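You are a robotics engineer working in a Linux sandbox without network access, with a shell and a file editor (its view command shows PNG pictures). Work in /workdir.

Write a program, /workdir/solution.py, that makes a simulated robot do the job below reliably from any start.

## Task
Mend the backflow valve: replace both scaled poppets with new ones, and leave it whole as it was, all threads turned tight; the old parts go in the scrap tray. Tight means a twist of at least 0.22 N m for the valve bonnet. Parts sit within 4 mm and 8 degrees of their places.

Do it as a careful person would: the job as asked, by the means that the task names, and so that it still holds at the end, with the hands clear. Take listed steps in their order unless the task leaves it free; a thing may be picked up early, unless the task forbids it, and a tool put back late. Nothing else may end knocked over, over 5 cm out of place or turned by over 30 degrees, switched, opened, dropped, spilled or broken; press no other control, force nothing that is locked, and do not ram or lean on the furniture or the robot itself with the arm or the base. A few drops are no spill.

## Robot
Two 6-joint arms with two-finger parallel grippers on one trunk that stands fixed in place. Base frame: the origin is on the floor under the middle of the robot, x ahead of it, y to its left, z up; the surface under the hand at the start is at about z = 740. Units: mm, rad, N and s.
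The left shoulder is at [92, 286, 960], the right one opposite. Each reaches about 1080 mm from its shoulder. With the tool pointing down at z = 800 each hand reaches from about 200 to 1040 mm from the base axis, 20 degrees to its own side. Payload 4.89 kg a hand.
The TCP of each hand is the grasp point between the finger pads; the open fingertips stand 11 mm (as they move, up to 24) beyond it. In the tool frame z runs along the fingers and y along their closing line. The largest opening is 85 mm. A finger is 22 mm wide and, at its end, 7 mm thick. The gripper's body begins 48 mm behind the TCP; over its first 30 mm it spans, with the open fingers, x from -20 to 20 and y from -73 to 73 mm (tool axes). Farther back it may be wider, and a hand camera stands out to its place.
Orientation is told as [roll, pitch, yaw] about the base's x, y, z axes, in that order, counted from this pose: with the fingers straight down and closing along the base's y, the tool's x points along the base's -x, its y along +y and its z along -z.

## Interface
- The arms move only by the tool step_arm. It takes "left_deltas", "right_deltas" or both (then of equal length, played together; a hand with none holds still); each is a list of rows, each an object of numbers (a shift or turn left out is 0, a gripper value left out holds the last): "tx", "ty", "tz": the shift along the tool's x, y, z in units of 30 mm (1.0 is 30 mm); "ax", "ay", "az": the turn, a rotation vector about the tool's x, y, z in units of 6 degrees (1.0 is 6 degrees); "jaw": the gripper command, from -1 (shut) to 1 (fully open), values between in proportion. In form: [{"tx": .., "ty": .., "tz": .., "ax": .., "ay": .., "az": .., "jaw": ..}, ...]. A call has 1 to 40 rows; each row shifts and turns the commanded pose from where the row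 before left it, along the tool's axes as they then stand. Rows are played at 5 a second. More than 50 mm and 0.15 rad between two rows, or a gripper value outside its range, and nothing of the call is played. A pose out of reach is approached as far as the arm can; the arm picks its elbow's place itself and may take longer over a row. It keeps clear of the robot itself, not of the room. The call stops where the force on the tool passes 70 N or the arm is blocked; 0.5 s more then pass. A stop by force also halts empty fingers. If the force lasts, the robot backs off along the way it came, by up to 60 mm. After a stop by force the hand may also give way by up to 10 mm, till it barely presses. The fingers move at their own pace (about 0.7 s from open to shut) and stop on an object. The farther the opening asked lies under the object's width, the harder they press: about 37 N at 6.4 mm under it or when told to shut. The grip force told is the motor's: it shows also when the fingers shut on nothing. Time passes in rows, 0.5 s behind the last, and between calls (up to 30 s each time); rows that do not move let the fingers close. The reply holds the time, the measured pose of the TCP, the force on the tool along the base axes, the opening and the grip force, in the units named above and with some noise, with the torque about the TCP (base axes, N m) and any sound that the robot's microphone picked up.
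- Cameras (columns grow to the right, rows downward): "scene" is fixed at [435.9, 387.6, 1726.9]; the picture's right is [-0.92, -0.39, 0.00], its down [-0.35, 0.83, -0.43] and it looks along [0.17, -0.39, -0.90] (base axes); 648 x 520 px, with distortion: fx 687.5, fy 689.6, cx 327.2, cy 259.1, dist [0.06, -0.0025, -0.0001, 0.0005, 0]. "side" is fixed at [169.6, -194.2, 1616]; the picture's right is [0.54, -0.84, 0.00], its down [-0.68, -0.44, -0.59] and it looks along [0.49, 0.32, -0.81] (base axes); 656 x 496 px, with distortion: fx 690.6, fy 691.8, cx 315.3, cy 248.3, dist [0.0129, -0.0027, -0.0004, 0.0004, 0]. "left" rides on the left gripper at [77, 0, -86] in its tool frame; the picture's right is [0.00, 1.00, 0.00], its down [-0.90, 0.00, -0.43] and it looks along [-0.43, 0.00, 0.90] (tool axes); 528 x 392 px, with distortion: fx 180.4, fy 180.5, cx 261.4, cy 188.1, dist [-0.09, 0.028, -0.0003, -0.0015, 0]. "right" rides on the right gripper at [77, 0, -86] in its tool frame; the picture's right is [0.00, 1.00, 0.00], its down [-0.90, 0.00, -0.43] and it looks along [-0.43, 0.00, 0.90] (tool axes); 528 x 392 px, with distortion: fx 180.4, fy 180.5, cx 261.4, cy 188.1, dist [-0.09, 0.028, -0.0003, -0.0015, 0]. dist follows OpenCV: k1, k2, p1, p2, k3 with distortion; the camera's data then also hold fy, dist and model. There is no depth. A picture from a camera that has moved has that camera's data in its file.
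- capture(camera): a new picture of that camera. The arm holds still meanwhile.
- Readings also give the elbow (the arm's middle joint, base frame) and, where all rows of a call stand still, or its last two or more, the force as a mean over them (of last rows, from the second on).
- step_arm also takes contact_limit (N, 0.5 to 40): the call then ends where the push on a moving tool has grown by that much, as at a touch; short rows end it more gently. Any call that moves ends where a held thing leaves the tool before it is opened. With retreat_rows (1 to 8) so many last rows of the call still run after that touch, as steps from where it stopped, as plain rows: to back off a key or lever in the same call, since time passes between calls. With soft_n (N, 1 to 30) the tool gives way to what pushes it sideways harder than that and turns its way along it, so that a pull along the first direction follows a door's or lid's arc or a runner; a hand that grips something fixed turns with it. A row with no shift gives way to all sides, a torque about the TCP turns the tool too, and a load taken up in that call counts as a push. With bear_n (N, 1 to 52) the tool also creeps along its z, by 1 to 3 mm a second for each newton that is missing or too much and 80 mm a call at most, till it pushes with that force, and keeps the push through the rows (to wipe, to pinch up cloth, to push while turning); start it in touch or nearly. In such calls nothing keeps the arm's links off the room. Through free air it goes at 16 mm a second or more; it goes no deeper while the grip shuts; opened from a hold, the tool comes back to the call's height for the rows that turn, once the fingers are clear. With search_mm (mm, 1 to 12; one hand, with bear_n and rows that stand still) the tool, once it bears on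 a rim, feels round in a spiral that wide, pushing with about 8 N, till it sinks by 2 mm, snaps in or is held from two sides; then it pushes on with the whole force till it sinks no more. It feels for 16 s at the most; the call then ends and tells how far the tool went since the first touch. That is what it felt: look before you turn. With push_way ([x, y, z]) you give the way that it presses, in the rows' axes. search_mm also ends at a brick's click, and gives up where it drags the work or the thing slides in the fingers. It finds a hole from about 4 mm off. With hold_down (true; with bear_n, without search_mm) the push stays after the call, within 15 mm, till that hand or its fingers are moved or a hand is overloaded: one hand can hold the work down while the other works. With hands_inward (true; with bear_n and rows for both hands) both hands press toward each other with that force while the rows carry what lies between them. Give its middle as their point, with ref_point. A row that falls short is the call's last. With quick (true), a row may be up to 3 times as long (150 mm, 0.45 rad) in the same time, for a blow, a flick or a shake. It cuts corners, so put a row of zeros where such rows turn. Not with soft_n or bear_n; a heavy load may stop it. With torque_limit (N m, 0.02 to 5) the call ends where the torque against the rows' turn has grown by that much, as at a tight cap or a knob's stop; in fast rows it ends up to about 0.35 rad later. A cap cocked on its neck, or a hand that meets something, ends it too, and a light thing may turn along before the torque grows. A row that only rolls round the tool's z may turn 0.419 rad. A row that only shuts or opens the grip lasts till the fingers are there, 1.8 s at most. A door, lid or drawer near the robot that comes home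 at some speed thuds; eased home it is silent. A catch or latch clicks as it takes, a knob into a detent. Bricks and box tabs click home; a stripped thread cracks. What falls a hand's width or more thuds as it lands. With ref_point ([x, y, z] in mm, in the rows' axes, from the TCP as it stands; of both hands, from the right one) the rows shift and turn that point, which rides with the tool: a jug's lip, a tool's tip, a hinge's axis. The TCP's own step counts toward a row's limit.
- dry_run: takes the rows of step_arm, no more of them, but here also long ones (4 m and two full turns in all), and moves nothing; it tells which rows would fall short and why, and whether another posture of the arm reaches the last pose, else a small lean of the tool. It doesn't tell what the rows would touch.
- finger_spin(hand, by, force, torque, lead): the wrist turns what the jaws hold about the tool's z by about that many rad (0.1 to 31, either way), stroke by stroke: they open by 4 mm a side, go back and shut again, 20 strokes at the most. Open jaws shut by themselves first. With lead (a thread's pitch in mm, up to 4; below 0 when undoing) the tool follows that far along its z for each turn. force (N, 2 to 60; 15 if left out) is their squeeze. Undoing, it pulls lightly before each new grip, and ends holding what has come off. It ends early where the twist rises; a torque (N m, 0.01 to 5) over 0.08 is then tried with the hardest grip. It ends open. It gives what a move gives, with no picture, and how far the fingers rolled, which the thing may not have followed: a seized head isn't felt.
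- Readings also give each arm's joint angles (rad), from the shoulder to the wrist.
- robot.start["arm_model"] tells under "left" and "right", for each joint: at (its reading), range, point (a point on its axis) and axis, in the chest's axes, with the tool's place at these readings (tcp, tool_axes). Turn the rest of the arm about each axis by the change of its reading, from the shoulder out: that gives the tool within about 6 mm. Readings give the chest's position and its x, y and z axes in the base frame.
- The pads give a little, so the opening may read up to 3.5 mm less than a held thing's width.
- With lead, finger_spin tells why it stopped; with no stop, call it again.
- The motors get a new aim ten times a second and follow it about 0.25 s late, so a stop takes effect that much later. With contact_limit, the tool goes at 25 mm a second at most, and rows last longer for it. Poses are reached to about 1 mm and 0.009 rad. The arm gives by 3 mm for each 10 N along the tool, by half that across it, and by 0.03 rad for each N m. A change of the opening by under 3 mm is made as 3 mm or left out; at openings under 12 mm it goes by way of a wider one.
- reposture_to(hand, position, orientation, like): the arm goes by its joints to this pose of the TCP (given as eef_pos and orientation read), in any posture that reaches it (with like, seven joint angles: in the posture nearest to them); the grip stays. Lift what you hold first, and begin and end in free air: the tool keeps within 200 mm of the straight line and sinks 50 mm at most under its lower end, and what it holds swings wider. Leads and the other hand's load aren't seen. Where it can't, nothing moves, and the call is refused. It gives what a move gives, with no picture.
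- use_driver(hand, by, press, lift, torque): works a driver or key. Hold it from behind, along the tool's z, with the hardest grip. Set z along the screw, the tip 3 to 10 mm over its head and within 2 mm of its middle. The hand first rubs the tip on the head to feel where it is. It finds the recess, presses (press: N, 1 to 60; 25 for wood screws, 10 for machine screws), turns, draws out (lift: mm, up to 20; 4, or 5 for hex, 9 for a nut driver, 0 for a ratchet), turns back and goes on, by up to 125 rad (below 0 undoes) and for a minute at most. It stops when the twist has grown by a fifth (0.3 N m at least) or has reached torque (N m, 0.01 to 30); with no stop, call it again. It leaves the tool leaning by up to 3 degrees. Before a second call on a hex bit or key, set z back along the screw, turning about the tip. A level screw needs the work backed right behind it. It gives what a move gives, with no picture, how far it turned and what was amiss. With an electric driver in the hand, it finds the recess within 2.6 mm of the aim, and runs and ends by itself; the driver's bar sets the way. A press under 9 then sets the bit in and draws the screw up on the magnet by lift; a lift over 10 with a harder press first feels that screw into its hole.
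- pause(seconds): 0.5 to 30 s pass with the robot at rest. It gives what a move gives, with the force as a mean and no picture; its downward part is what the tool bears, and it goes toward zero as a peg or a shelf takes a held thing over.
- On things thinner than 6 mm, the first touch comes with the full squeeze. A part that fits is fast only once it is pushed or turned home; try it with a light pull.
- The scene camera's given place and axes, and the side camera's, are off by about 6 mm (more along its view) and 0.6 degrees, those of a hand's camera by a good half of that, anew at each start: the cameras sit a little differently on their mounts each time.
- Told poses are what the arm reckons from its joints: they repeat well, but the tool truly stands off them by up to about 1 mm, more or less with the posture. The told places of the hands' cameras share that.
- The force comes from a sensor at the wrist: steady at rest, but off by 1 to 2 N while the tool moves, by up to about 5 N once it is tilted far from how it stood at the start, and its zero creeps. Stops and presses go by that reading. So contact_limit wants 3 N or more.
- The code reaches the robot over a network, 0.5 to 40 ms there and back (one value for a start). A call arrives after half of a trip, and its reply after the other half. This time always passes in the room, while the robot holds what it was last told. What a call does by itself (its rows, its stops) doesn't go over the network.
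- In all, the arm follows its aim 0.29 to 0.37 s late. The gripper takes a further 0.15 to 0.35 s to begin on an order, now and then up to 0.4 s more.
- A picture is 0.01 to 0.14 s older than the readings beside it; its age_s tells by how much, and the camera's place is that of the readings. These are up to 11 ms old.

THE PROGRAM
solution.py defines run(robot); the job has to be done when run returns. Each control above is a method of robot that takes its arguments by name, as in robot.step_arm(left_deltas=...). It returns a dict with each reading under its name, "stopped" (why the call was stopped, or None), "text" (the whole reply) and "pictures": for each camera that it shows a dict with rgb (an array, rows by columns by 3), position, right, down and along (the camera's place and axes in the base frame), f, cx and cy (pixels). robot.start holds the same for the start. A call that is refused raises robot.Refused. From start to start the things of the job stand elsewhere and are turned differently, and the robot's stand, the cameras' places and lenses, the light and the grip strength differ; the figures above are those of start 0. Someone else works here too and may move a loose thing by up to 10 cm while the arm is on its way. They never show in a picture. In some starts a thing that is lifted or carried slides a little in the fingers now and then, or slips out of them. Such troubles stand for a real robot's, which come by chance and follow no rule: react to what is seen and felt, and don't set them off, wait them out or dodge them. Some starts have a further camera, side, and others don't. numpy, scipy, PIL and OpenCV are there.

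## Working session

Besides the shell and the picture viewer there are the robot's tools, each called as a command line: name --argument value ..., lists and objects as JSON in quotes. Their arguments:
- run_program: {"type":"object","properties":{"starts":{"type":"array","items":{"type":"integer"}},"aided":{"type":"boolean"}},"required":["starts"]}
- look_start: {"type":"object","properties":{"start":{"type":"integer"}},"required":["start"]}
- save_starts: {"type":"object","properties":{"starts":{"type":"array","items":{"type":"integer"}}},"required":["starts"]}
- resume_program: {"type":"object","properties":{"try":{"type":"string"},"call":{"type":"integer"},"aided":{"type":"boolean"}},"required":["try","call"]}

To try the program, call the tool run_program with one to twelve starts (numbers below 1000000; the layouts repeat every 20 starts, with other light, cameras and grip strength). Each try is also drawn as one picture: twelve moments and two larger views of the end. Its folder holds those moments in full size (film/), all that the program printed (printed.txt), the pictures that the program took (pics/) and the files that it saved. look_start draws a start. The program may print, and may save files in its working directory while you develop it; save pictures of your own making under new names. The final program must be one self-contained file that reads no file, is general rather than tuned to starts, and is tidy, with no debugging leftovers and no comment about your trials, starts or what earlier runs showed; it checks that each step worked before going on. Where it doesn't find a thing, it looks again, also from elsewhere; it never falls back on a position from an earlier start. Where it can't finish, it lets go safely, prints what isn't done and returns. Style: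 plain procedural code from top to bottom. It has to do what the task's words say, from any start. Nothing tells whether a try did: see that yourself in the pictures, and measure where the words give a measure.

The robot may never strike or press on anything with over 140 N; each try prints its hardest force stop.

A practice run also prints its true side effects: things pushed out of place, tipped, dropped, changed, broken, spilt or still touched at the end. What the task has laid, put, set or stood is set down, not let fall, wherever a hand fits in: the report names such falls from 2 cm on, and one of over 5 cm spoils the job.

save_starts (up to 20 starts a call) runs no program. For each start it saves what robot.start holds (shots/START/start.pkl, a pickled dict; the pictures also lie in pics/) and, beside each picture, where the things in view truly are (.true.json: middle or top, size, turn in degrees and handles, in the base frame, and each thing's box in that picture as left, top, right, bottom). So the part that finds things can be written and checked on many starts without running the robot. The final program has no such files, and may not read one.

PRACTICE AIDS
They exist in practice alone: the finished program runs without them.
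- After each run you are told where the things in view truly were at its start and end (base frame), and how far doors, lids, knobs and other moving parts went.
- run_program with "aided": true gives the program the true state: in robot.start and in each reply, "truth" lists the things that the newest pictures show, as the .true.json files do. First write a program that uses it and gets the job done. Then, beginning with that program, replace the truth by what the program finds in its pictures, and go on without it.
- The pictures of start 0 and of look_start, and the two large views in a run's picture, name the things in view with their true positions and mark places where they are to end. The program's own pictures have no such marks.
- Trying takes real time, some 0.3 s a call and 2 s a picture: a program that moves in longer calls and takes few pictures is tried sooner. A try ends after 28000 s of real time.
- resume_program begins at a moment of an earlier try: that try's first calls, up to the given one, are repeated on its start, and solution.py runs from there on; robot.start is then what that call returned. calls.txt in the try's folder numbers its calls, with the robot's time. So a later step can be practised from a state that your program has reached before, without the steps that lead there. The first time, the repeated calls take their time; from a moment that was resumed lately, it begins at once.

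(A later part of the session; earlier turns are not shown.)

run_program --starts '[1,2,3,4,5,6,7,8,9,10,11,12]' --aided true

```text
start 1: the program ran to its end; ended at 522 s after 428 calls; force stops 0; side effects: none; picture: runs/007_start1/film.png
truly, at the start (base frame, mm): poppet middle [505.0, -109.0, 774.0], turned 5.0 degrees; poppet middle [776.0, -416.0, 774.0], turned 166.0 degrees; valve bonnet middle [595.0, -36.0, 831.0], turned -90.0 degrees; valve bonnet middle [595.0, -114.0, 831.0], turned -90.0 degrees; scrap top [635.0, 225.0, 744.0], turned -90.0 degrees; scrap tray middle [635.0, 225.0, 752.0], turned -90.0 degrees
truly, at the end (base frame, mm): poppet middle [596.0, -114.0, 818.0], turned 6.0 degrees; poppet middle [595.0, -36.0, 818.0], turned 166.0 degrees; valve bonnet middle [595.0, -36.0, 831.0], turned -151.0 degrees; valve bonnet middle [595.0, -114.0, 831.0], turned -152.0 degrees; scaled poppet middle [635.0, 260.0, 778.0], turned -90.0 degrees; scaled poppet middle [636.0, 190.0, 778.0], turned -90.0 degrees; scrap top [635.0, 225.0, 744.0], turned -90.0 degrees; scrap tray middle [635.0, 225.0, 752.0], turned -90.0 degrees
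 o [0.002, -0.004, 1.719] F [-0.4, 0.7, -0.4] T 0.03 w 38.7 g 26.6  | 
tw -5.23 l 495.0 p [595.3, -35.7, 854.3] o [0.002, -0.002, 2.766] F [-0.4, 3.3, -0.1] T 0.05 w 38.7 g 26.8 e [0.1 0.  0.7] | 
grip 56 l 496.3 p [595.2, -35.7, 854.4] o [0.002, -0.002, 2.765] F [-0.1, 0.3, 0.3] T 0.0 w 56.7 g 0.0  | 
   turned -13.99 {'name': 'valve bonnet', 'centre': [595.0, -36.0, 833.0], 'size': [53.0, 53.0, 58.0], 'yaw': 128.0, 'tilt': 0, 'foot_top_z': [804.0, 862.0]}
tw 5.24 l 499.6 p [595.1, -36.1, 855.0] o [0.002, 0.0, 1.724] F [-0.1, 0.1, -0.2] T 0.0 w 56.7 g 0.1 e [-0.1 -0.4  1.4] | 
grip 0 l 501.6 p [595.1, -36.1, 855.1] o [0.0, 0.0, 1.724] F [-0.1, 0.0, -0.4] T -0.01 w 39.3 g 27.0  | 
tw -5.24 l 504.9 p [595.9, -35.7, 853.4] o [0.0, 0.003, -3.073] F [1.0, 1.7, 0.4] T -0.39 w 39.3 g 16.7 e [0.7 0.  1.4] | stopped in row 13 (left hand): the torque grew by the amount asked; the commanded pose is now the measured one
grip 56 l 506.1 p [594.8, -35.5, 853.4] o [0.002, 0.004, -3.063] F [-0.1, -0.1, -0.3] T 0.0 w 55.5 g 0.1  | 
tw 1.05 l 507.4 p [594.8, -35.4, 853.5] o [0.002, 0.004, -2.016] F [0.0, 0.5, -0.7] T 0.0 w 55.5 g 0.1 e [-1.1  0.3  0.1] | 
grip 0 l 509.2 p [595.0, -35.4, 853.5] o [0.002, 0.004, -2.021] F [0.0, 0.5, -0.5] T -0.04 w 39.3 g 26.6  | 
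tw -0.70 l 511.4 p [594.8, -35.6, 853.5] o [0.002, 0.003, -2.126] F [-0.4, 0.0, -0.2] T -0.01 w 39.3 g 26.6 e [-1.1  0.1  0.1] | stopped in row 7 (left hand): the torque grew by the amount asked; the commanded pose is now the measured one
tw -0.02 l 512.2 p [594.8, -35.6, 853.5] o [0.002, 0.003, -2.126] F [-0.5, 0.0, -0.3] T 0.57 w 39.3 g 26.3 e [0. 0. 0.] | 
grip 56 l 513.5 p [594.8, -35.6, 853.5] o [0.002, 0.004, -2.143] F [0.0, 0.2, -0.3] T 0.0 w 56.7 g 0.0  | 
mv l 514.7 p [594.9, -35.6, 894.7] o [0.002, 0.004, -2.143] F [-0.1, 0.0, -1.1] T -0.02 w 56.7 g 0.0 e [-0.1  0.4 -0.3] | 
tw 1.63 l 516.2 p [595.1, -35.8, 894.6] o [0.003, 0.002, -0.512] F [-0.2, 0.1, -0.8] T -0.02 w 56.7 g 0.1 e [ 0.1  0.1 -0.3] | 
mv l 517.6 p [595.1, -35.8, 895.0] o [-0.002, -0.005, 0.005] F [0.0, 0.0, -0.9] T 0.0 w 56.7 g 0.0 e [0.1 0.2 0. ] | 
   DONE {'name': 'valve bonnet', 'centre': [595.0, -36.0, 831.0], 'size': [53.0, 53.0, 58.0], 'yaw': -151.0, 'tilt': 0, 'foot_top_z': [802.0, 860.0]}
mv l 518.9 p [595.1, -36.2, 922.4] o [-0.002, -0.005, 0.004] F [-0.1, 0.5, -1.1] T 0.0 w 56.7 g 0.1 e [ 0.1 -0.2  0.4] | 
mv l 522.3 p [448.3, 449.6, 998.9] o [-0.004, -0.005, 0.004] F [0.1, -0.3, -0.4] T -0.01 w 56.7 g 0.0 e [-1.7 -0.4 -1.1] |

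start 2: the program ran to its end; ended at 499 s after 428 calls; force stops 0; side effects: none; picture: runs/007_start2/film.png
truly, at the start (base frame, mm): poppet middle [533.0, -177.0, 774.0], turned 153.0 degrees; poppet middle [625.0, -188.0, 774.0], turned -70.0 degrees; valve bonnet middle [695.0, 64.0, 831.0], turned -90.0 degrees; valve bonnet middle [695.0, -14.0, 831.0], turned -90.0 degrees; scrap top [735.0, 325.0, 744.0], turned -90.0 degrees; scrap tray middle [735.0, 325.0, 752.0], turned -90.0 degrees
truly, at the end (base frame, mm): poppet middle [695.0, -14.0, 818.0], turned 153.0 degrees; poppet middle [696.0, 64.0, 818.0], turned -71.0 degrees; valve bonnet middle [695.0, 64.0, 831.0], turned -152.0 degrees; valve bonnet middle [695.0, -14.0, 831.0], turned -152.0 degrees; scaled poppet middle [735.0, 360.0, 778.0], turned -90.0 degrees; scaled poppet middle [735.0, 291.0, 778.0], turned -90.0 degrees; scrap top [735.0, 325.0, 744.0], turned -90.0 degrees; scrap tray middle [735.0, 325.0, 752.0], turned -90.0 degrees
0.2] | 
grip 0 l 468.7 p [694.9, 63.7, 855.8] o [0.0, 0.0, 1.906] F [1.0, 0.5, 0.0] T -0.01 w 38.7 g 28.4  | 
tw -5.23 l 471.9 p [695.2, 63.7, 854.3] o [0.0, 0.0, 2.958] F [0.3, 0.1, -0.3] T 0.06 w 38.7 g 28.8 e [ 0.5 -0.1  0.5] | 
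grip 56 l 473.0 p [695.2, 63.7, 854.3] o [0.0, 0.0, 2.958] F [-0.1, 0.4, 0.0] T 0.0 w 57.0 g 0.1  | 
   turned -13.8 {'name': 'valve bonnet', 'centre': [695.0, 64.0, 833.0], 'size': [53.0, 53.0, 58.0], 'yaw': 139.0, 'tilt': 0, 'foot_top_z': [804.0, 862.0]}
tw 5.24 l 476.2 p [695.2, 63.8, 854.5] o [0.0, 0.0, 1.915] F [-0.3, 0.2, -0.1] T 0.02 w 57.0 g 0.1 e [0.5 0.  0.7] | 
grip 0 l 478.2 p [694.9, 63.7, 854.5] o [0.0, 0.002, 1.913] F [-0.1, 0.1, 0.0] T 0.03 w 38.7 g 28.7  | 
tw -5.24 l 481.5 p [694.1, 63.8, 853.0] o [-0.001, -0.002, -3.089] F [-3.3, 0.3, 0.9] T -0.1 w 39.0 g 29.2 e [-0.6  0.   0.9] | stopped in row 13 (left hand): the torque grew by the amount asked; the commanded pose is now the measured one
grip 56 l 483.5 p [694.1, 63.8, 853.0] o [-0.001, -0.002, -3.089] F [0.5, 0.5, 0.4] T 0.0 w 57.0 g 0.1  | 
tw 1.05 l 484.6 p [695.2, 63.9, 852.9] o [0.0, -0.002, -2.038] F [0.1, 0.9, 0.2] T -0.01 w 57.0 g 0.1 e [ 1.1  0.1 -0.1] | 
grip 0 l 486.8 p [695.2, 63.9, 853.0] o [0.0, -0.002, -2.04] F [0.4, 1.0, 0.6] T -0.04 w 39.0 g 28.9  | 
tw -0.70 l 489.1 p [695.1, 63.9, 853.0] o [0.0, -0.004, -2.138] F [0.5, 0.8, 0.2] T -0.02 w 39.0 g 28.4 e [1.  0.1 0. ] | stopped in row 6 (left hand): the torque grew by the amount asked; the commanded pose is now the measured one
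tw -0.02 l 489.9 p [695.1, 63.9, 853.0] o [0.0, -0.004, -2.138] F [0.2, 0.4, 0.1] T 0.56 w 39.0 g 28.0 e [0. 0. 0.] | 
grip 56 l 491.1 p [695.1, 63.9, 853.0] o [0.0, -0.003, -2.156] F [-0.1, 0.5, 0.0] T 0.0 w 57.0 g 0.1  | 
mv l 492.3 p [695.0, 63.8, 895.6] o [0.0, -0.003, -2.156] F [0.8, 0.2, -0.3] T 0.0 w 57.0 g 0.0 e [ 0.  -0.2  0.6] | 
tw 1.83 l 493.8 p [695.0, 63.6, 895.6] o [-0.002, -0.004, -0.325] F [-0.5, 0.0, -0.2] T -0.02 w 57.0 g 0.1 e [ 0.  -0.4  0.5] | 
mv l 495.0 p [694.8, 63.7, 895.4] o [-0.003, 0.002, 0.002] F [-0.8, 0.0, -0.1] T -0.01 w 57.0 g 0.1 e [-0.2 -0.3  0.4] | 
   DONE {'name': 'valve bonnet', 'centre': [695.0, 64.0, 831.0], 'size': [53.0, 53.0, 58.0], 'yaw': -152.0, 'tilt': 0, 'foot_top_z': [802.0, 860.0]}
mv l 496.2 p [695.2, 63.9, 921.7] o [-0.003, 0.002, 0.0] F [0.0, 0.5, -0.4] T -0.01 w 57.0 g 0.1 e [ 0.2 -0.1 -0.3] | 
mv l 499.4 p [449.2, 449.5, 1001.7] o [-0.003, 0.002, 0.0] F [0.0, -0.2, 0.2] T -0.02 w 57.0 g 0.1 e [-0.8 -0.5  1.7] |

start 3: the program ran to its end; ended at 526 s after 428 calls; force stops 0; side effects: none; picture: runs/007_start3/film.png
truly, at the start (base frame, mm): poppet middle [760.0, -284.0, 774.0], turned 120.0 degrees; poppet middle [636.0, -297.0, 774.0], turned -94.0 degrees; valve bonnet middle [695.0, 14.0, 831.0], turned -90.0 degrees; valve bonnet middle [695.0, -64.0, 831.0], turned -90.0 degrees; scrap top [735.0, 275.0, 744.0], turned -90.0 degrees; scrap tray middle [735.0, 275.0, 752.0], turned -90.0 degrees
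truly, at the end (base frame, mm): poppet middle [696.0, -64.0, 818.0], turned 120.0 degrees; poppet middle [695.0, 14.0, 818.0], turned -94.0 degrees; valve bonnet middle [695.0, 14.0, 831.0], turned -151.0 degrees; valve bonnet middle [695.0, -64.0, 831.0], turned -152.0 degrees; scaled poppet middle [735.0, 310.0, 778.0], turned -90.0 degrees; scaled poppet middle [735.0, 240.0, 778.0], turned -90.0 degrees; scrap top [735.0, 275.0, 744.0], turned -90.0 degrees; scrap tray middle [735.0, 275.0, 752.0], turned -90.0 degrees
6.2] o [0.0, -0.002, 1.847] F [0.1, 1.0, -0.1] T -0.02 w 38.8 g 40.7  | 
tw -5.24 l 499.9 p [695.1, 13.8, 854.7] o [0.0, -0.002, 2.892] F [-0.9, 0.2, -0.2] T 0.05 w 38.8 g 40.5 e [0.8 0.1 0.5] | 
grip 56 l 501.2 p [695.1, 13.7, 854.7] o [0.0, -0.002, 2.892] F [-0.6, 0.4, 0.0] T 0.0 w 56.4 g 0.0  | 
   turned -13.87 {'name': 'valve bonnet', 'centre': [695.0, 14.0, 833.0], 'size': [53.0, 53.0, 58.0], 'yaw': 136.0, 'tilt': 0, 'foot_top_z': [804.0, 862.0]}
tw 5.24 l 504.5 p [695.1, 13.7, 854.7] o [0.004, -0.005, 1.843] F [-0.3, 0.7, 0.0] T 0.01 w 56.4 g 0.2 e [0.8 0.  0.5] | 
grip 0 l 506.0 p [695.1, 13.7, 854.7] o [0.004, -0.005, 1.843] F [-0.6, 0.6, 0.2] T 0.0 w 38.8 g 40.6  | 
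tw -5.23 l 509.3 p [695.0, 13.9, 853.4] o [0.002, -0.002, -3.093] F [-1.0, 1.2, -0.6] T -0.38 w 38.8 g 41.0 e [0.7 0.2 0.9] | stopped in row 13 (left hand): the torque grew by the amount asked; the commanded pose is now the measured one
grip 56 l 510.6 p [695.0, 13.9, 853.4] o [0.002, -0.002, -3.075] F [-0.9, 0.6, -0.4] T 0.01 w 56.4 g 0.1  | 
tw 1.05 l 511.9 p [694.8, 13.9, 853.3] o [0.002, -0.002, -2.032] F [-0.7, 0.3, -0.6] T 0.01 w 56.4 g 0.0 e [-0.2  0.  -0.1] | 
grip 0 l 513.4 p [694.8, 13.9, 853.3] o [0.002, -0.002, -2.032] F [-0.6, 0.4, -0.8] T -0.04 w 39.2 g 40.5  | 
tw -0.70 l 515.2 p [694.9, 13.9, 853.3] o [0.002, -0.002, -2.114] F [-0.2, 0.4, 0.0] T 0.06 w 38.8 g 40.3 e [-0.1  0.  -0.1] | stopped in row 5 (left hand): the torque grew by the amount asked; the commanded pose is now the measured one
tw -0.02 l 516.1 p [694.9, 13.9, 853.3] o [0.002, -0.002, -2.114] F [-0.3, 0.1, 0.0] T 0.55 w 38.8 g 40.9 e [0. 0. 0.] | 
grip 56 l 517.4 p [694.8, 13.9, 853.3] o [0.002, -0.002, -2.133] F [-0.5, -0.3, -0.4] T 0.0 w 56.4 g 0.0  | 
mv l 518.7 p [694.9, 13.9, 895.0] o [0.002, -0.002, -2.131] F [-1.2, 0.7, -1.2] T -0.01 w 56.4 g 0.1 e [-0.1 -0.1  0. ] | 
tw 1.74 l 520.4 p [694.8, 13.8, 895.0] o [-0.002, -0.002, -0.394] F [-0.4, 0.8, -0.7] T 0.0 w 56.4 g 0.1 e [-0.2 -0.2  0. ] | 
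mv l 521.7 p [694.7, 13.8, 895.0] o [-0.002, -0.002, 0.0] F [-0.4, 0.8, -0.2] T 0.0 w 56.4 g 0.1 e [-0.3 -0.2  0. ] | 
   DONE {'name': 'valve bonnet', 'centre': [695.0, 14.0, 831.0], 'size': [53.0, 53.0, 58.0], 'yaw': -151.0, 'tilt': 0, 'foot_top_z': [802.0, 860.0]}
mv l 523.0 p [695.1, 14.0, 922.3] o [-0.002, -0.002, -0.002] F [-0.6, 0.2, -0.8] T -0.02 w 56.4 g 0.2 e [0.1 0.  0.3] | 
mv l 526.5 p [450.1, 449.8, 998.5] o [-0.003, -0.002, -0.002] F [-0.4, 0.3, -0.4] T -0.01 w 56.4 g 0.0 e [ 0.1 -0.2 -1.5] |

start 4: the program ran to its end; ended at 522 s after 428 calls; force stops 0; side effects: none; picture: runs/007_start4/film.png
truly, at the start (base frame, mm): poppet middle [603.0, -262.0, 774.0], turned -78.0 degrees; poppet middle [459.0, -249.0, 774.0], turned -117.0 degrees; valve bonnet middle [595.0, 64.0, 831.0], turned -90.0 degrees; valve bonnet middle [595.0, -14.0, 831.0], turned -90.0 degrees; scrap top [635.0, 325.0, 744.0], turned -90.0 degrees; scrap tray middle [635.0, 325.0, 752.0], turned -90.0 degrees; leaflet middle [970.0, -73.0, 873.0], turned -88.0 degrees
truly, at the end (base frame, mm): poppet middle [595.0, -14.0, 818.0], turned -78.0 degrees; poppet middle [594.0, 64.0, 818.0], turned -117.0 degrees; valve bonnet middle [595.0, 64.0, 831.0], turned -151.0 degrees; valve bonnet middle [595.0, -14.0, 831.0], turned -152.0 degrees; scaled poppet middle [635.0, 361.0, 778.0], turned -98.0 degrees; scaled poppet middle [635.0, 291.0, 778.0], turned -83.0 degrees; scrap top [635.0, 325.0, 744.0], turned -90.0 degrees; scrap tray middle [635.0, 325.0, 752.0], turned -90.0 degrees
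 o [0.003, 0.0, 1.855] F [-1.3, 0.2, -0.6] T 0.02 w 38.7 g 28.8  | 
tw -5.23 l 495.2 p [594.8, 63.8, 854.5] o [0.003, -0.002, 2.908] F [-0.6, -0.4, 0.1] T 0.09 w 38.7 g 29.2 e [ 0.1 -0.1  0.5] | 
grip 56 l 496.5 p [594.9, 63.8, 854.9] o [0.003, -0.002, 2.906] F [-0.4, -0.2, -0.2] T 0.02 w 56.8 g 0.0  | 
   turned -13.85 {'name': 'valve bonnet', 'centre': [595.0, 64.0, 833.0], 'size': [53.0, 53.0, 58.0], 'yaw': 137.0, 'tilt': 0, 'foot_top_z': [804.0, 862.0]}
tw 5.24 l 499.8 p [594.8, 63.7, 855.0] o [-0.001, -0.002, 1.864] F [-0.5, 0.4, -0.2] T 0.02 w 56.8 g 0.1 e [ 0.1 -0.2  1. ] | 
grip 0 l 501.3 p [594.5, 63.6, 855.0] o [0.0, -0.002, 1.862] F [-1.3, -0.3, -0.2] T 0.01 w 38.7 g 28.8  | 
tw -5.24 l 504.6 p [595.5, 63.8, 853.6] o [0.0, -0.003, -3.074] F [1.7, -0.2, -0.1] T -0.38 w 38.7 g 28.3 e [ 0.8 -0.1  1.3] | stopped in row 13 (left hand): the torque grew by the amount asked; the commanded pose is now the measured one
grip 56 l 505.9 p [594.9, 64.0, 853.4] o [0.0, -0.003, -3.053] F [-0.6, 0.0, 0.1] T 0.03 w 56.8 g 0.0  | 
tw 1.05 l 507.2 p [594.8, 64.1, 853.3] o [0.0, -0.003, -2.004] F [-0.4, 0.3, 0.3] T 0.03 w 56.8 g 0.0 e [-0.7  0.3 -0.3] | 
grip 0 l 509.3 p [594.7, 64.2, 853.4] o [-0.002, -0.004, -2.007] F [0.2, 0.1, 0.4] T -0.08 w 39.2 g 28.9  | 
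tw -0.70 l 511.4 p [594.6, 64.0, 853.3] o [-0.002, -0.004, -2.115] F [-0.4, 0.0, 0.1] T 0.08 w 39.2 g 28.5 e [-0.9  0.2 -0.3] | stopped in row 7 (left hand): the torque grew by the amount asked; the commanded pose is now the measured one
tw -0.02 l 512.3 p [594.6, 64.0, 853.3] o [-0.002, -0.004, -2.115] F [-0.5, -0.4, 0.0] T 0.55 w 39.2 g 28.7 e [0. 0. 0.] | 
grip 56 l 513.6 p [594.6, 64.0, 853.4] o [-0.002, -0.003, -2.133] F [-0.5, 0.0, -0.4] T 0.03 w 56.8 g 0.1  | 
mv l 514.9 p [594.8, 64.0, 894.9] o [-0.002, -0.003, -2.133] F [-0.4, 0.4, -0.7] T -0.01 w 56.8 g 0.0 e [-0.2  0.  -0.1] | 
tw 1.76 l 516.5 p [594.8, 64.0, 895.1] o [-0.004, 0.002, -0.379] F [-0.4, 0.2, -0.4] T 0.0 w 56.8 g 0.1 e [-0.2  0.   0.1] | 
mv l 517.8 p [594.9, 64.0, 895.1] o [0.0, 0.009, 0.003] F [-0.7, -0.1, -0.4] T 0.0 w 56.8 g 0.0 e [-0.1  0.   0.1] | 
   DONE {'name': 'valve bonnet', 'centre': [595.0, 64.0, 831.0], 'size': [53.0, 53.0, 58.0], 'yaw': -151.0, 'tilt': 0, 'foot_top_z': [802.0, 860.0]}
mv l 519.1 p [594.9, 63.9, 921.7] o [0.0, 0.007, 0.002] F [-0.5, 0.2, -0.5] T 0.0 w 56.8 g 0.1 e [-0.1 -0.1 -0.3] | 
mv l 522.2 p [450.4, 449.6, 1001.3] o [-0.002, 0.007, 0.002] F [0.0, -0.3, 0.3] T 0.0 w 56.8 g 0.0 e [ 0.4 -0.4  1.3] |

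start 5: the program ran to its end; ended at 462 s after 401 calls; force stops 0; side effects: none; picture: runs/007_start5/film.png
truly, at the start (base frame, mm): poppet middle [619.0, -363.0, 774.0], turned 18.0 degrees; poppet middle [800.0, -28.0, 774.0], turned -87.0 degrees; valve bonnet middle [695.0, -36.0, 831.0], turned -90.0 degrees; valve bonnet middle [695.0, -114.0, 831.0], turned -90.0 degrees; scrap top [735.0, 225.0, 744.0], turned -90.0 degrees; scrap tray middle [735.0, 225.0, 752.0], turned -90.0 degrees
truly, at the end (base frame, mm): poppet middle [695.0, -114.0, 818.0], turned 18.0 degrees; valve spring middle [693.0, -36.0, 812.0], turned -90.0 degrees; spring retainer middle [694.0, -36.0, 838.0], turned -76.0 degrees; poppet middle [694.0, -36.0, 818.0], turned -87.0 degrees; valve bonnet middle [549.0, 15.0, 769.0], turned -144.0 degrees; valve bonnet middle [695.0, -114.0, 831.0], turned -152.0 degrees; scaled poppet middle [736.0, 260.0, 778.0], turned -90.0 degrees; scaled poppet middle [735.0, 190.0, 778.0], turned -90.0 degrees; scrap top [735.0, 225.0, 744.0], turned -90.0 degrees; scrap tray middle [735.0, 225.0, 752.0], turned -90.0 degrees; leaflet middle [1079.0, -52.0, 873.0], turned -91.0 degrees
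ose is now the measured one
tw -0.02 l 442.1 p [694.5, -113.8, 852.8] o [0.002, 0.0, -2.131] F [0.0, -0.5, 0.3] T 0.57 w 39.1 g 25.5 e [-0.1  0.   0. ] | 
grip 56 l 443.4 p [694.5, -113.8, 852.8] o [0.002, 0.0, -2.148] F [0.0, -0.3, 0.3] T -0.03 w 56.9 g 0.1  | 
mv l 444.6 p [694.8, -113.9, 895.1] o [0.002, 0.0, -2.148] F [0.2, -0.1, -0.1] T -0.03 w 56.9 g 0.1 e [-0.2  0.1  0.1] | 
tw 1.61 l 446.0 p [694.8, -113.9, 895.1] o [0.004, 0.0, -0.536] F [0.4, -0.1, -0.2] T -0.04 w 56.9 g 0.0 e [-0.2  0.1  0.1] | 
mv l 447.4 p [694.6, -114.3, 895.1] o [0.002, 0.0, 0.007] F [0.1, 0.0, 0.3] T -0.02 w 56.9 g 0.1 e [-0.4 -0.3  0.1] | 
   DONE {'name': 'valve bonnet', 'centre': [695.0, -114.0, 831.0], 'size': [53.0, 53.0, 58.0], 'yaw': -152.0, 'tilt': 0, 'foot_top_z': [802.0, 860.0]}
mv l 448.7 p [695.0, -114.0, 922.3] o [0.002, 0.0, 0.006] F [0.3, -0.1, -0.2] T -0.02 w 56.9 g 0.0 e [0.  0.  0.3] | 
mv l 450.7 p [554.8, 24.9, 921.8] o [0.0, 0.0, 0.006] F [0.6, -0.5, -0.2] T -0.01 w 56.9 g 0.0 e [-0.2 -0.1 -0.2] | 
mv l 452.2 p [555.0, 26.0, 842.5] o [0.002, 0.0, 0.006] F [0.4, -0.1, 0.5] T 0.01 w 56.9 g 0.1 e [ 0.   0.  -0.5] | 
mv l 453.6 p [555.1, 25.7, 789.5] o [0.0, -0.001, -0.004] F [0.5, -0.3, 0.7] T 0.01 w 56.9 g 0.0 e [ 0.1 -0.3 -0.5] | 
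grip 0 l 455.7 p [555.2, 25.6, 789.6] o [-0.002, 0.0, -0.004] F [0.7, -0.8, 0.4] T 0.01 w 39.1 g 25.7  | 
   HELD grip valve bonnet [ 0.2  0.4 20.6] tilt 0 yaw -150.0 w 39.1
mv l 456.9 p [554.5, 26.2, 914.7] o [0.0, -0.003, -0.004] F [0.2, -0.1, 0.2] T -0.02 w 28.8 g 0.0 e [-0.5  0.2 -7.3] | stopped in row 4 (left hand): the held thing left the tool; the commanded pose is now the measured one
   HELD lift valve bonnet [  5.9 -11.2 145.7] tilt 0 yaw -144.0 w 28.8
mv l 458.8 p [694.7, -36.6, 921.5] o [0.0, 0.0, -0.005] F [0.2, -0.3, 0.1] T -0.01 w 0.0 g 21.1 e [-0.3 -0.6 -0.5] | 
   HELD over valve bonnet [ -0.7 -77.4  90.5] tilt 0 yaw -152.0 w 0.0
   LOST valve bonnet {'name': 'valve bonnet', 'centre': [695.0, -114.0, 831.0], 'size': [53.0, 53.0, 58.0], 'yaw': -152.0, 'tilt': 0, 'foot_top_z': [802.0, 860.0]}
   LOST at {'name': 'valve bonnet', 'centre': [695.0, -114.0, 831.0], 'size': [53.0, 53.0, 58.0], 'yaw': -152.0, 'tilt': 0, 'foot_top_z': [802.0, 860.0]}
pause l 461.4 p [694.8, -36.6, 922.6] o [0.0, -0.001, -0.004] F [-0.1, -0.3, 0.0] T -0.01 w 0.0 g 21.0  | 
   LOST at {'name': 'valve bonnet', 'centre': [695.0, -114.0, 831.0], 'size': [53.0, 53.0, 58.0], 'yaw': -152.0, 'tilt': 0, 'foot_top_z': [802.0, 860.0]}
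gave up lost

start 6: the program ran to its end; ended at 395 s after 357 calls; force stops 0; side effects: none; picture: runs/007_start6/film.png
truly, at the start (base frame, mm): poppet middle [549.0, -12.0, 774.0], turned -145.0 degrees; poppet middle [688.0, -206.0, 774.0], turned 38.0 degrees; valve bonnet middle [695.0, 114.0, 831.0], turned -90.0 degrees; valve bonnet middle [695.0, 36.0, 831.0], turned -90.0 degrees; scrap top [735.0, 375.0, 744.0], turned -90.0 degrees; scrap tray middle [735.0, 375.0, 752.0], turned -90.0 degrees
truly, at the end (base frame, mm): poppet middle [694.0, 36.0, 818.0], turned -145.0 degrees; valve spring middle [694.0, 114.0, 812.0], turned -90.0 degrees; spring retainer middle [695.0, 114.0, 838.0], turned -90.0 degrees; poppet middle [694.0, 114.0, 818.0], turned 38.0 degrees; valve spring middle [695.0, 36.0, 812.0], turned -90.0 degrees; spring retainer middle [695.0, 36.0, 838.0], turned -108.0 degrees; valve bonnet middle [555.0, 275.0, 769.0], turned -150.0 degrees; valve bonnet middle [617.0, 127.0, 764.0], turned -138.0 degrees; scaled poppet middle [735.0, 411.0, 778.0], turned -90.0 degrees; scaled poppet middle [735.0, 340.0, 778.0], turned -90.0 degrees; scrap top [735.0, 375.0, 744.0], turned -90.0 degrees; scrap tray middle [735.0, 375.0, 752.0], turned -90.0 degrees
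.5 p [693.9, 113.8, 921.8] o [0.0, -0.001, 0.0] F [-1.0, 0.2, 0.4] T -0.02 w 26.9 g 41.7 e [-0.1 -0.2 -0.2] | 
   HELD over spring retainer [-0.1  0.2 18.8] tilt 0 yaw -90.0 w 26.9
mv l 378.7 p [694.2, 113.8, 882.5] o [0.0, -0.001, 0.0] F [-0.5, 0.4, 0.5] T -0.02 w 26.9 g 41.8 e [ 0.2 -0.2  0.5] | 
   HELD hover spring retainer [-0.8  0.2 18.5] tilt 0 yaw -90.0 w 26.9
dn l 381.1 p [694.0, 113.6, 856.4] o [0.0, -0.001, 0.0] F [-0.2, 0.4, 1.6] T -0.03 w 26.9 g 41.6 e [ 0.  -0.4  3.4] | stopped in row 8 (left hand): touch; .. the row's line, as far along as the tool got
   PUT spring retainer dz -0.6
grip 45 l 382.3 p [693.9, 113.6, 856.4] o [0.0, -0.001, 0.0] F [-0.2, 0.2, 0.9] T -0.03 w 44.7 g 0.0  | 
mv l 383.6 p [693.3, 114.6, 888.7] o [0.0, -0.001, 0.0] F [-0.5, 0.2, 0.3] T -0.04 w 44.7 g 0.0 e [-0.7  0.6 -0.3] | 
   STANDS {'name': 'spring retainer', 'centre': [695.0, 114.0, 838.0], 'size': [27.0, 27.0, 12.0], 'yaw': -90.0, 'tilt': 0, 'foot_top_z': [832.0, 844.0]}
mv l 384.8 p [693.3, 114.3, 922.2] o [0.0, -0.001, 0.0] F [-0.5, -0.1, 0.2] T -0.05 w 44.7 g 0.0 e [-0.7  0.3  0.2] | 
mv l 386.6 p [555.4, 175.3, 922.0] o [0.0, -0.001, 0.0] F [0.2, 0.3, 0.7] T -0.03 w 55.6 g 0.0 e [0.4 0.3 0. ] | 
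mv l 388.0 p [554.7, 175.0, 843.2] o [0.0, -0.001, 0.0] F [-0.4, 0.1, 1.4] T 0.0 w 55.6 g 0.1 e [-0.3  0.   0.2] | 
mv l 389.4 p [554.9, 175.2, 790.1] o [0.0, -0.001, 0.0] F [0.0, 0.2, 0.8] T -0.02 w 55.6 g 0.0 e [-0.1  0.2  0.1] | 
grip 0 l 390.9 p [554.9, 175.1, 790.1] o [0.0, -0.001, 0.0] F [0.4, 0.3, 1.2] T -0.02 w 38.9 g 42.3  | 
   HELD grip valve bonnet [-0.1 -0.1 21.1] tilt 0 yaw -150.0 w 38.9
mv l 392.2 p [554.8, 175.2, 921.7] o [0.0, -0.001, 0.0] F [-0.6, 0.3, 0.2] T -0.03 w 0.0 g 32.9 e [-0.2  0.2 -0.3] | stopped in row 5 (left hand): the held thing left the tool; the commanded pose is now the measured one
   HELD lift valve bonnet [-58.  -50.2 156.8] tilt 95 yaw -145.0 w 0.0
   LOST valve bonnet {'name': 'valve bonnet', 'centre': [613.0, 125.0, 765.0], 'size': [53.0, 53.0, 58.0], 'yaw': -145.0, 'tilt': 95, 'foot_top_z': [727.0, 803.0]}
   LOST at {'name': 'valve bonnet', 'centre': [614.0, 125.0, 765.0], 'size': [53.0, 53.0, 58.0], 'yaw': -144.0, 'tilt': 95, 'foot_top_z': [727.0, 803.0]}
pause l 394.8 p [554.9, 175.2, 921.7] o [0.0, -0.001, 0.0] F [-0.6, 0.2, -0.1] T -0.03 w 0.0 g 33.1  | 
   LOST at {'name': 'valve bonnet', 'centre': [617.0, 127.0, 764.0], 'size': [53.0, 53.0, 58.0], 'yaw': -138.0, 'tilt': 96, 'foot_top_z': [729.0, 800.0]}
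gave up lost

start 7: the program ran to its end; ended at 514 s after 428 calls; force stops 0; side effects: none; picture: runs/007_start7/film.png
truly, at the start (base frame, mm): poppet middle [747.0, -88.0, 774.0], turned 88.0 degrees; poppet middle [492.0, -213.0, 774.0], turned 124.0 degrees; valve bonnet middle [595.0, 14.0, 831.0], turned -90.0 degrees; valve bonnet middle [595.0, -64.0, 831.0], turned -90.0 degrees; scrap top [635.0, 275.0, 744.0], turned -90.0 degrees; scrap tray middle [635.0, 275.0, 752.0], turned -90.0 degrees; leaflet middle [906.0, 83.0, 873.0], turned -89.0 degrees
truly, at the end (base frame, mm): poppet middle [594.0, -64.0, 818.0], turned 88.0 degrees; poppet middle [595.0, 14.0, 818.0], turned 124.0 degrees; valve bonnet middle [595.0, 14.0, 831.0], turned -151.0 degrees; valve bonnet middle [595.0, -64.0, 831.0], turned -151.0 degrees; scaled poppet middle [636.0, 310.0, 778.0], turned -90.0 degrees; scaled poppet middle [635.0, 240.0, 778.0], turned -90.0 degrees; scrap top [635.0, 275.0, 744.0], turned -90.0 degrees; scrap tray middle [635.0, 275.0, 752.0], turned -90.0 degrees
 -0.4  0.7] | 
grip 0 l 483.2 p [594.9, 13.8, 856.6] o [0.0, 0.002, 1.789] F [0.4, 0.0, 0.3] T -0.02 w 39.1 g 43.9  | 
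tw -5.24 l 486.5 p [595.0, 13.8, 855.0] o [0.0, 0.002, 2.831] F [0.4, -0.4, 0.3] T 0.04 w 38.9 g 44.1 e [ 0.6 -0.1  0.8] | 
grip 56 l 487.7 p [595.0, 13.8, 855.0] o [0.0, 0.002, 2.831] F [0.3, 0.1, 0.5] T -0.01 w 56.4 g 0.0  | 
   turned -13.92 {'name': 'valve bonnet', 'centre': [595.0, 14.0, 833.0], 'size': [53.0, 53.0, 58.0], 'yaw': 132.0, 'tilt': 0, 'foot_top_z': [804.0, 862.0]}
tw 5.24 l 491.0 p [595.2, 13.5, 855.3] o [0.005, -0.002, 1.792] F [-0.2, 0.2, 0.4] T 0.01 w 56.4 g 0.0 e [ 0.8 -0.4  1.1] | 
grip 0 l 493.0 p [595.1, 13.4, 855.5] o [0.005, -0.002, 1.789] F [1.6, -2.6, 0.4] T 0.04 w 39.1 g 43.6  | 
tw -5.24 l 496.3 p [594.8, 14.2, 853.9] o [0.002, 0.0, -3.077] F [0.3, 0.2, 0.5] T -0.3 w 38.9 g 43.6 e [0.4 0.3 1.4] | stopped in row 13 (left hand): the torque grew by the amount asked; the commanded pose is now the measured one
grip 56 l 497.5 p [594.8, 14.2, 854.0] o [0.002, 0.0, -3.076] F [0.2, -0.1, 0.0] T 0.01 w 56.4 g 0.0  | 
tw 1.05 l 498.8 p [594.7, 14.2, 853.9] o [0.003, 0.0, -2.023] F [0.1, 0.1, 0.2] T 0.01 w 56.4 g 0.1 e [-0.1  0.   0. ] | 
grip 0 l 500.6 p [594.8, 14.1, 854.0] o [0.001, 0.0, -2.024] F [0.2, 0.1, 0.1] T -0.02 w 39.1 g 43.3  | 
tw -0.70 l 502.8 p [594.8, 14.2, 854.0] o [0.002, 0.0, -2.114] F [-0.2, 0.3, 0.2] T 0.06 w 38.9 g 43.5 e [0.  0.  0.1] | stopped in row 5 (left hand): the torque grew by the amount asked; the commanded pose is now the measured one
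tw -0.02 l 503.7 p [594.8, 14.2, 854.0] o [0.002, 0.0, -2.114] F [0.1, 0.0, 0.3] T 0.59 w 38.9 g 43.4 e [0. 0. 0.] | 
grip 56 l 504.9 p [594.8, 14.2, 854.0] o [0.002, 0.0, -2.131] F [0.0, 0.4, 0.5] T 0.01 w 56.4 g 0.1  | 
mv l 506.1 p [594.9, 14.0, 895.2] o [0.002, 0.0, -2.131] F [0.1, -0.3, 0.1] T -0.02 w 56.4 g 0.0 e [-0.1  0.   0.2] | 
tw 1.68 l 507.8 p [594.9, 14.0, 895.1] o [0.003, -0.002, -0.452] F [-0.3, 0.1, -0.3] T -0.02 w 56.4 g 0.1 e [-0.1  0.   0.1] | 
mv l 509.2 p [595.1, 14.1, 894.9] o [-0.003, 0.0, 0.001] F [0.1, 0.4, 0.0] T -0.01 w 56.4 g 0.0 e [ 0.1  0.1 -0.1] | 
   DONE {'name': 'valve bonnet', 'centre': [595.0, 14.0, 831.0], 'size': [53.0, 53.0, 58.0], 'yaw': -151.0, 'tilt': 0, 'foot_top_z': [802.0, 860.0]}
mv l 510.5 p [594.9, 13.9, 922.4] o [-0.005, 0.0, 0.0] F [-0.2, 0.1, -0.3] T 0.0 w 56.4 g 0.1 e [-0.1 -0.1  0.4] | 
mv l 513.7 p [449.3, 449.0, 998.7] o [-0.005, 0.0, 0.0] F [0.0, -0.2, 0.3] T -0.01 w 56.4 g 0.1 e [-0.7 -1.  -1.3] |

start 8: the program ran to its end; ended at 526 s after 428 calls; force stops 0; side effects: none; picture: runs/007_start8/film.png
truly, at the start (base frame, mm): poppet middle [773.0, -138.0, 774.0], turned -164.0 degrees; poppet middle [390.0, -152.0, 774.0], turned -143.0 degrees; valve bonnet middle [595.0, -36.0, 831.0], turned -90.0 degrees; valve bonnet middle [595.0, -114.0, 831.0], turned -90.0 degrees; scrap top [635.0, 225.0, 744.0], turned -90.0 degrees; scrap tray middle [635.0, 225.0, 752.0], turned -90.0 degrees
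truly, at the end (base frame, mm): poppet middle [594.0, -114.0, 818.0], turned -164.0 degrees; poppet middle [594.0, -36.0, 818.0], turned -143.0 degrees; valve bonnet middle [595.0, -36.0, 831.0], turned -152.0 degrees; valve bonnet middle [595.0, -114.0, 831.0], turned -152.0 degrees; scaled poppet middle [635.0, 260.0, 778.0], turned -90.0 degrees; scaled poppet middle [635.0, 190.0, 778.0], turned -90.0 degrees; scrap top [635.0, 225.0, 744.0], turned -90.0 degrees; scrap tray middle [635.0, 225.0, 752.0], turned -90.0 degrees
2, 0.0, 1.725] F [1.1, -0.1, -0.2] T -0.03 w 38.9 g 31.4  | 
tw -5.24 l 498.5 p [595.0, -36.2, 854.9] o [0.002, -0.002, 2.77] F [0.4, -0.1, -0.2] T 0.04 w 38.9 g 31.9 e [-0.2  0.   0.7] | 
grip 56 l 499.8 p [595.0, -36.0, 855.8] o [0.002, -0.002, 2.77] F [0.8, 0.1, 0.0] T -0.01 w 56.4 g 0.0  | 
   turned -13.99 {'name': 'valve bonnet', 'centre': [595.0, -36.0, 833.0], 'size': [53.0, 53.0, 58.0], 'yaw': 129.0, 'tilt': 0, 'foot_top_z': [804.0, 862.0]}
tw 5.24 l 503.1 p [595.0, -36.0, 855.1] o [-0.002, -0.002, 1.721] F [0.3, -0.3, 0.2] T -0.01 w 56.4 g 0.1 e [-0.2  0.2  0.9] | 
grip 0 l 504.4 p [595.0, -36.0, 855.1] o [-0.002, -0.002, 1.721] F [0.1, -0.3, 0.3] T -0.01 w 38.9 g 31.5  | 
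tw -5.24 l 507.6 p [595.1, -36.1, 853.9] o [0.0, -0.002, -3.109] F [0.3, 0.9, -0.2] T -0.37 w 38.9 g 31.6 e [-0.1  0.1  1.3] | stopped in row 13 (left hand): the torque grew by the amount asked; the commanded pose is now the measured one
grip 56 l 509.1 p [595.1, -36.1, 854.0] o [-0.002, -0.002, -3.074] F [1.0, -0.2, -0.1] T 0.0 w 56.9 g 0.0  | 
tw 1.05 l 510.3 p [595.1, -36.1, 854.0] o [0.0, -0.002, -2.027] F [1.0, -0.4, -0.1] T -0.02 w 56.9 g 0.0 e [0.  0.  0.1] | 
grip 0 l 512.3 p [594.9, -36.0, 854.0] o [0.0, -0.002, -2.03] F [0.8, -0.2, -0.3] T -0.05 w 39.1 g 31.8  | 
tw -0.70 l 514.4 p [594.9, -36.0, 853.9] o [0.0, -0.002, -2.136] F [1.3, 0.2, -0.5] T 0.0 w 39.1 g 31.4 e [-0.2  0.1 -0.1] | stopped in row 6 (left hand): the torque grew by the amount asked; the commanded pose is now the measured one
tw -0.02 l 515.2 p [594.9, -36.0, 853.9] o [0.0, -0.002, -2.136] F [1.0, -0.2, -0.5] T 0.55 w 39.1 g 31.4 e [0. 0. 0.] | 
grip 56 l 516.5 p [594.9, -36.0, 853.9] o [0.0, -0.002, -2.154] F [0.9, 0.1, -0.8] T 0.01 w 56.4 g 0.0  | 
mv l 517.8 p [594.8, -36.0, 895.5] o [0.0, -0.002, -2.154] F [0.7, -0.6, -0.8] T -0.03 w 56.4 g 0.0 e [-0.2  0.   0.5] | 
tw 1.64 l 519.4 p [594.6, -36.0, 895.3] o [0.0, -0.002, -0.513] F [1.0, 0.2, -0.1] T -0.03 w 56.4 g 0.0 e [-0.4  0.   0.2] | 
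mv l 520.9 p [594.7, -36.0, 895.3] o [-0.003, 0.007, 0.005] F [0.6, 0.4, -0.6] T -0.02 w 56.4 g 0.2 e [-0.3  0.   0.3] | 
   DONE {'name': 'valve bonnet', 'centre': [595.0, -36.0, 831.0], 'size': [53.0, 53.0, 58.0], 'yaw': -152.0, 'tilt': 0, 'foot_top_z': [802.0, 860.0]}
mv l 522.2 p [595.0, -35.9, 922.3] o [-0.003, 0.007, 0.003] F [0.8, -0.2, -0.6] T -0.04 w 56.4 g 0.0 e [0.  0.1 0.3] | 
mv l 525.7 p [449.3, 449.3, 1000.3] o [-0.002, -0.003, 0.002] F [0.6, 0.3, -0.1] T -0.01 w 56.4 g 0.1 e [-0.7 -0.7  0.3] |

start 9: the program ran to its end; ended at 541 s after 432 calls; force stops 0; side effects: none; picture: runs/007_start9/film.png
truly, at the start (base frame, mm): poppet middle [749.0, 112.0, 774.0], turned -154.0 degrees; poppet middle [754.0, -41.0, 774.0], turned -81.0 degrees; valve bonnet middle [645.0, 114.0, 831.0], turned -90.0 degrees; valve bonnet middle [645.0, 36.0, 831.0], turned -90.0 degrees; scrap top [685.0, 375.0, 744.0], turned -90.0 degrees; scrap tray middle [685.0, 375.0, 752.0], turned -90.0 degrees
truly, at the end (base frame, mm): poppet middle [645.0, 36.0, 818.0], turned -154.0 degrees; poppet middle [646.0, 114.0, 818.0], turned -81.0 degrees; valve bonnet middle [645.0, 114.0, 831.0], turned -151.0 degrees; valve bonnet middle [645.0, 36.0, 831.0], turned -152.0 degrees; scaled poppet middle [685.0, 411.0, 778.0], turned -91.0 degrees; scaled poppet middle [684.0, 341.0, 778.0], turned -90.0 degrees; scrap top [685.0, 375.0, 744.0], turned -90.0 degrees; scrap tray middle [685.0, 375.0, 752.0], turned -90.0 degrees
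[0.0, 0.003, 1.959] F [0.1, -0.5, -0.4] T -0.01 w 38.8 g 30.2  | 
tw -5.24 l 512.9 p [644.9, 113.6, 853.5] o [0.0, 0.003, 3.009] F [-0.1, -0.2, -0.5] T 0.04 w 38.8 g 31.1 e [0.2 0.  0.2] | 
grip 56 l 514.2 p [644.9, 113.6, 854.7] o [0.0, 0.003, 3.009] F [0.1, 0.0, -0.5] T -0.01 w 56.4 g 0.0  | 
   turned -13.75 {'name': 'valve bonnet', 'centre': [645.0, 114.0, 833.0], 'size': [53.0, 53.0, 58.0], 'yaw': 142.0, 'tilt': 0, 'foot_top_z': [804.0, 862.0]}
tw 5.24 l 517.5 p [644.9, 113.7, 854.7] o [-0.004, 0.002, 1.96] F [0.4, 0.0, -0.7] T 0.0 w 56.4 g 0.1 e [0.2 0.1 1.4] | 
grip 0 l 519.5 p [644.9, 113.7, 854.7] o [-0.004, 0.002, 1.96] F [0.2, -0.2, -0.3] T 0.0 w 38.8 g 30.3  | 
tw -5.24 l 522.9 p [645.5, 113.5, 852.8] o [-0.002, 0.005, -3.072] F [3.7, -0.8, 0.0] T -0.4 w 38.8 g 27.1 e [ 0.8 -0.1  1.1] | stopped in row 13 (left hand): the torque grew by the amount asked; the commanded pose is now the measured one
grip 56 l 524.4 p [644.7, 112.9, 852.7] o [-0.002, 0.005, -3.053] F [0.2, -0.2, -0.4] T -0.02 w 56.7 g 0.1  | 
tw 1.05 l 525.8 p [644.7, 112.9, 852.7] o [0.002, 0.004, -2.009] F [0.5, 0.1, -0.2] T 0.0 w 56.7 g 0.1 e [-0.8 -0.6 -0.1] | 
grip 0 l 527.8 p [644.7, 112.9, 852.8] o [0.002, 0.003, -2.011] F [0.2, -0.1, -0.2] T -0.1 w 39.1 g 30.6  | 
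tw -0.70 l 530.1 p [644.8, 113.0, 852.7] o [0.002, 0.004, -2.117] F [0.3, -0.1, -0.5] T 0.01 w 39.1 g 31.1 e [-0.7 -0.5 -0.1] | stopped in row 6 (left hand): the torque grew by the amount asked; the commanded pose is now the measured one
tw -0.02 l 531.0 p [644.8, 113.0, 852.7] o [0.002, 0.004, -2.117] F [0.0, -0.5, -0.4] T 0.51 w 39.1 g 30.8 e [0. 0. 0.] | 
grip 56 l 532.3 p [644.8, 113.0, 852.8] o [0.002, 0.004, -2.134] F [0.1, -0.2, -0.5] T 0.0 w 56.7 g 0.0  | 
mv l 533.7 p [644.9, 114.3, 895.7] o [0.002, 0.004, -2.134] F [-0.1, -0.1, -0.8] T -0.02 w 56.7 g 0.2 e [-0.1  0.3  0.7] | 
tw 1.86 l 535.5 p [645.0, 114.3, 895.3] o [0.003, 0.0, -0.274] F [0.3, -0.2, -0.9] T -0.01 w 56.7 g 0.0 e [0.  0.2 0.1] | 
mv l 536.6 p [644.8, 114.3, 895.1] o [-0.005, -0.005, 0.004] F [0.1, -0.2, -0.3] T -0.01 w 56.7 g 0.0 e [-0.2  0.3  0.1] | 
   DONE {'name': 'valve bonnet', 'centre': [645.0, 114.0, 831.0], 'size': [53.0, 53.0, 58.0], 'yaw': -151.0, 'tilt': 0, 'foot_top_z': [802.0, 860.0]}
mv l 537.9 p [645.1, 114.3, 921.8] o [0.002, -0.004, 0.004] F [0.1, -0.2, -0.9] T -0.03 w 56.7 g 0.2 e [ 0.1  0.3 -0.2] | 
mv l 540.8 p [448.5, 449.5, 998.9] o [0.002, -0.006, 0.004] F [0.3, 0.0, -0.3] T 0.01 w 56.7 g 0.1 e [-1.5 -0.5 -1.1] |

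start 10: the program ran to its end; ended at 506 s after 428 calls; force stops 0; side effects: none; picture: runs/007_start10/film.png
truly, at the start (base frame, mm): poppet middle [600.0, -377.0, 774.0], turned -142.0 degrees; poppet middle [716.0, -163.0, 774.0], turned -138.0 degrees; valve bonnet middle [695.0, 64.0, 831.0], turned -90.0 degrees; valve bonnet middle [695.0, -14.0, 831.0], turned -90.0 degrees; scrap top [735.0, 325.0, 744.0], turned -90.0 degrees; scrap tray middle [735.0, 325.0, 752.0], turned -90.0 degrees
truly, at the end (base frame, mm): poppet middle [694.0, -14.0, 818.0], turned -141.0 degrees; poppet middle [695.0, 64.0, 818.0], turned -139.0 degrees; valve bonnet middle [695.0, 64.0, 831.0], turned -152.0 degrees; valve bonnet middle [695.0, -14.0, 831.0], turned -152.0 degrees; scaled poppet middle [735.0, 360.0, 778.0], turned -90.0 degrees; scaled poppet middle [735.0, 290.0, 778.0], turned -89.0 degrees; scrap top [735.0, 325.0, 744.0], turned -90.0 degrees; scrap tray middle [735.0, 325.0, 752.0], turned -90.0 degrees
 p [695.3, 64.2, 855.5] o [0.0, 0.002, 1.911] F [-0.6, 0.0, -0.1] T 0.01 w 38.9 g 32.5  | 
tw -5.24 l 478.8 p [695.1, 63.9, 853.9] o [0.002, 0.002, 2.955] F [0.0, 0.9, -0.7] T 0.02 w 38.9 g 32.8 e [-0.5  0.   0.4] | 
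grip 56 l 480.0 p [695.1, 64.1, 855.0] o [0.002, 0.002, 2.955] F [-0.4, 0.4, -0.4] T 0.02 w 56.5 g 0.1  | 
   turned -13.8 {'name': 'valve bonnet', 'centre': [695.0, 64.0, 833.0], 'size': [53.0, 53.0, 58.0], 'yaw': 139.0, 'tilt': 0, 'foot_top_z': [804.0, 862.0]}
tw 5.24 l 483.2 p [694.6, 63.7, 854.3] o [0.002, 0.0, 1.913] F [0.1, 0.6, -0.4] T -0.01 w 56.5 g 0.0 e [-1.  -0.2  0.8] | 
grip 0 l 485.2 p [695.1, 63.7, 854.6] o [0.0, 0.002, 1.909] F [-0.1, 0.4, -0.2] T 0.02 w 38.9 g 33.2  | 
tw -5.23 l 488.5 p [695.5, 64.0, 853.0] o [0.002, 0.002, -3.065] F [0.5, 0.1, -0.6] T 0.29 w 38.9 g 32.9 e [-0.1  0.1  1.2] | stopped in row 13 (left hand): the torque grew by the amount asked; the commanded pose is now the measured one
grip 56 l 489.8 p [695.4, 64.0, 853.0] o [0.001, 0.002, -3.068] F [0.2, 0.5, -0.5] T 0.0 w 56.5 g 0.1  | 
tw 1.05 l 491.1 p [695.4, 63.9, 853.0] o [0.004, 0.0, -2.021] F [-0.2, 0.5, -0.3] T 0.0 w 56.7 g 0.0 e [-0.1 -0.1  0. ] | 
grip 0 l 492.6 p [695.3, 64.0, 853.0] o [0.004, 0.0, -2.021] F [-0.5, 0.4, -0.2] T 0.01 w 38.9 g 33.0  | 
tw -0.70 l 495.1 p [695.3, 64.0, 852.9] o [0.003, 0.0, -2.135] F [-0.1, 0.8, -0.4] T 0.02 w 39.3 g 33.1 e [-0.2  0.  -0.1] | stopped in row 6 (left hand): the torque grew by the amount asked; the commanded pose is now the measured one
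tw -0.02 l 495.9 p [695.3, 64.0, 852.9] o [0.004, 0.0, -2.136] F [-0.3, 0.0, -0.2] T 0.54 w 39.3 g 32.7 e [0. 0. 0.] | 
grip 56 l 497.1 p [695.3, 64.0, 852.9] o [0.003, 0.0, -2.154] F [-0.6, 0.4, -0.2] T 0.02 w 56.5 g 0.0  | 
mv l 498.3 p [694.8, 63.9, 895.2] o [0.003, 0.0, -2.154] F [-0.3, 0.5, -0.6] T -0.01 w 56.5 g 0.1 e [-0.2 -0.1  0.2] | 
tw 1.83 l 499.9 p [694.8, 63.9, 895.2] o [0.004, -0.004, -0.32] F [-0.1, 0.7, -0.1] T 0.01 w 56.5 g 0.0 e [-0.2 -0.1  0.2] | 
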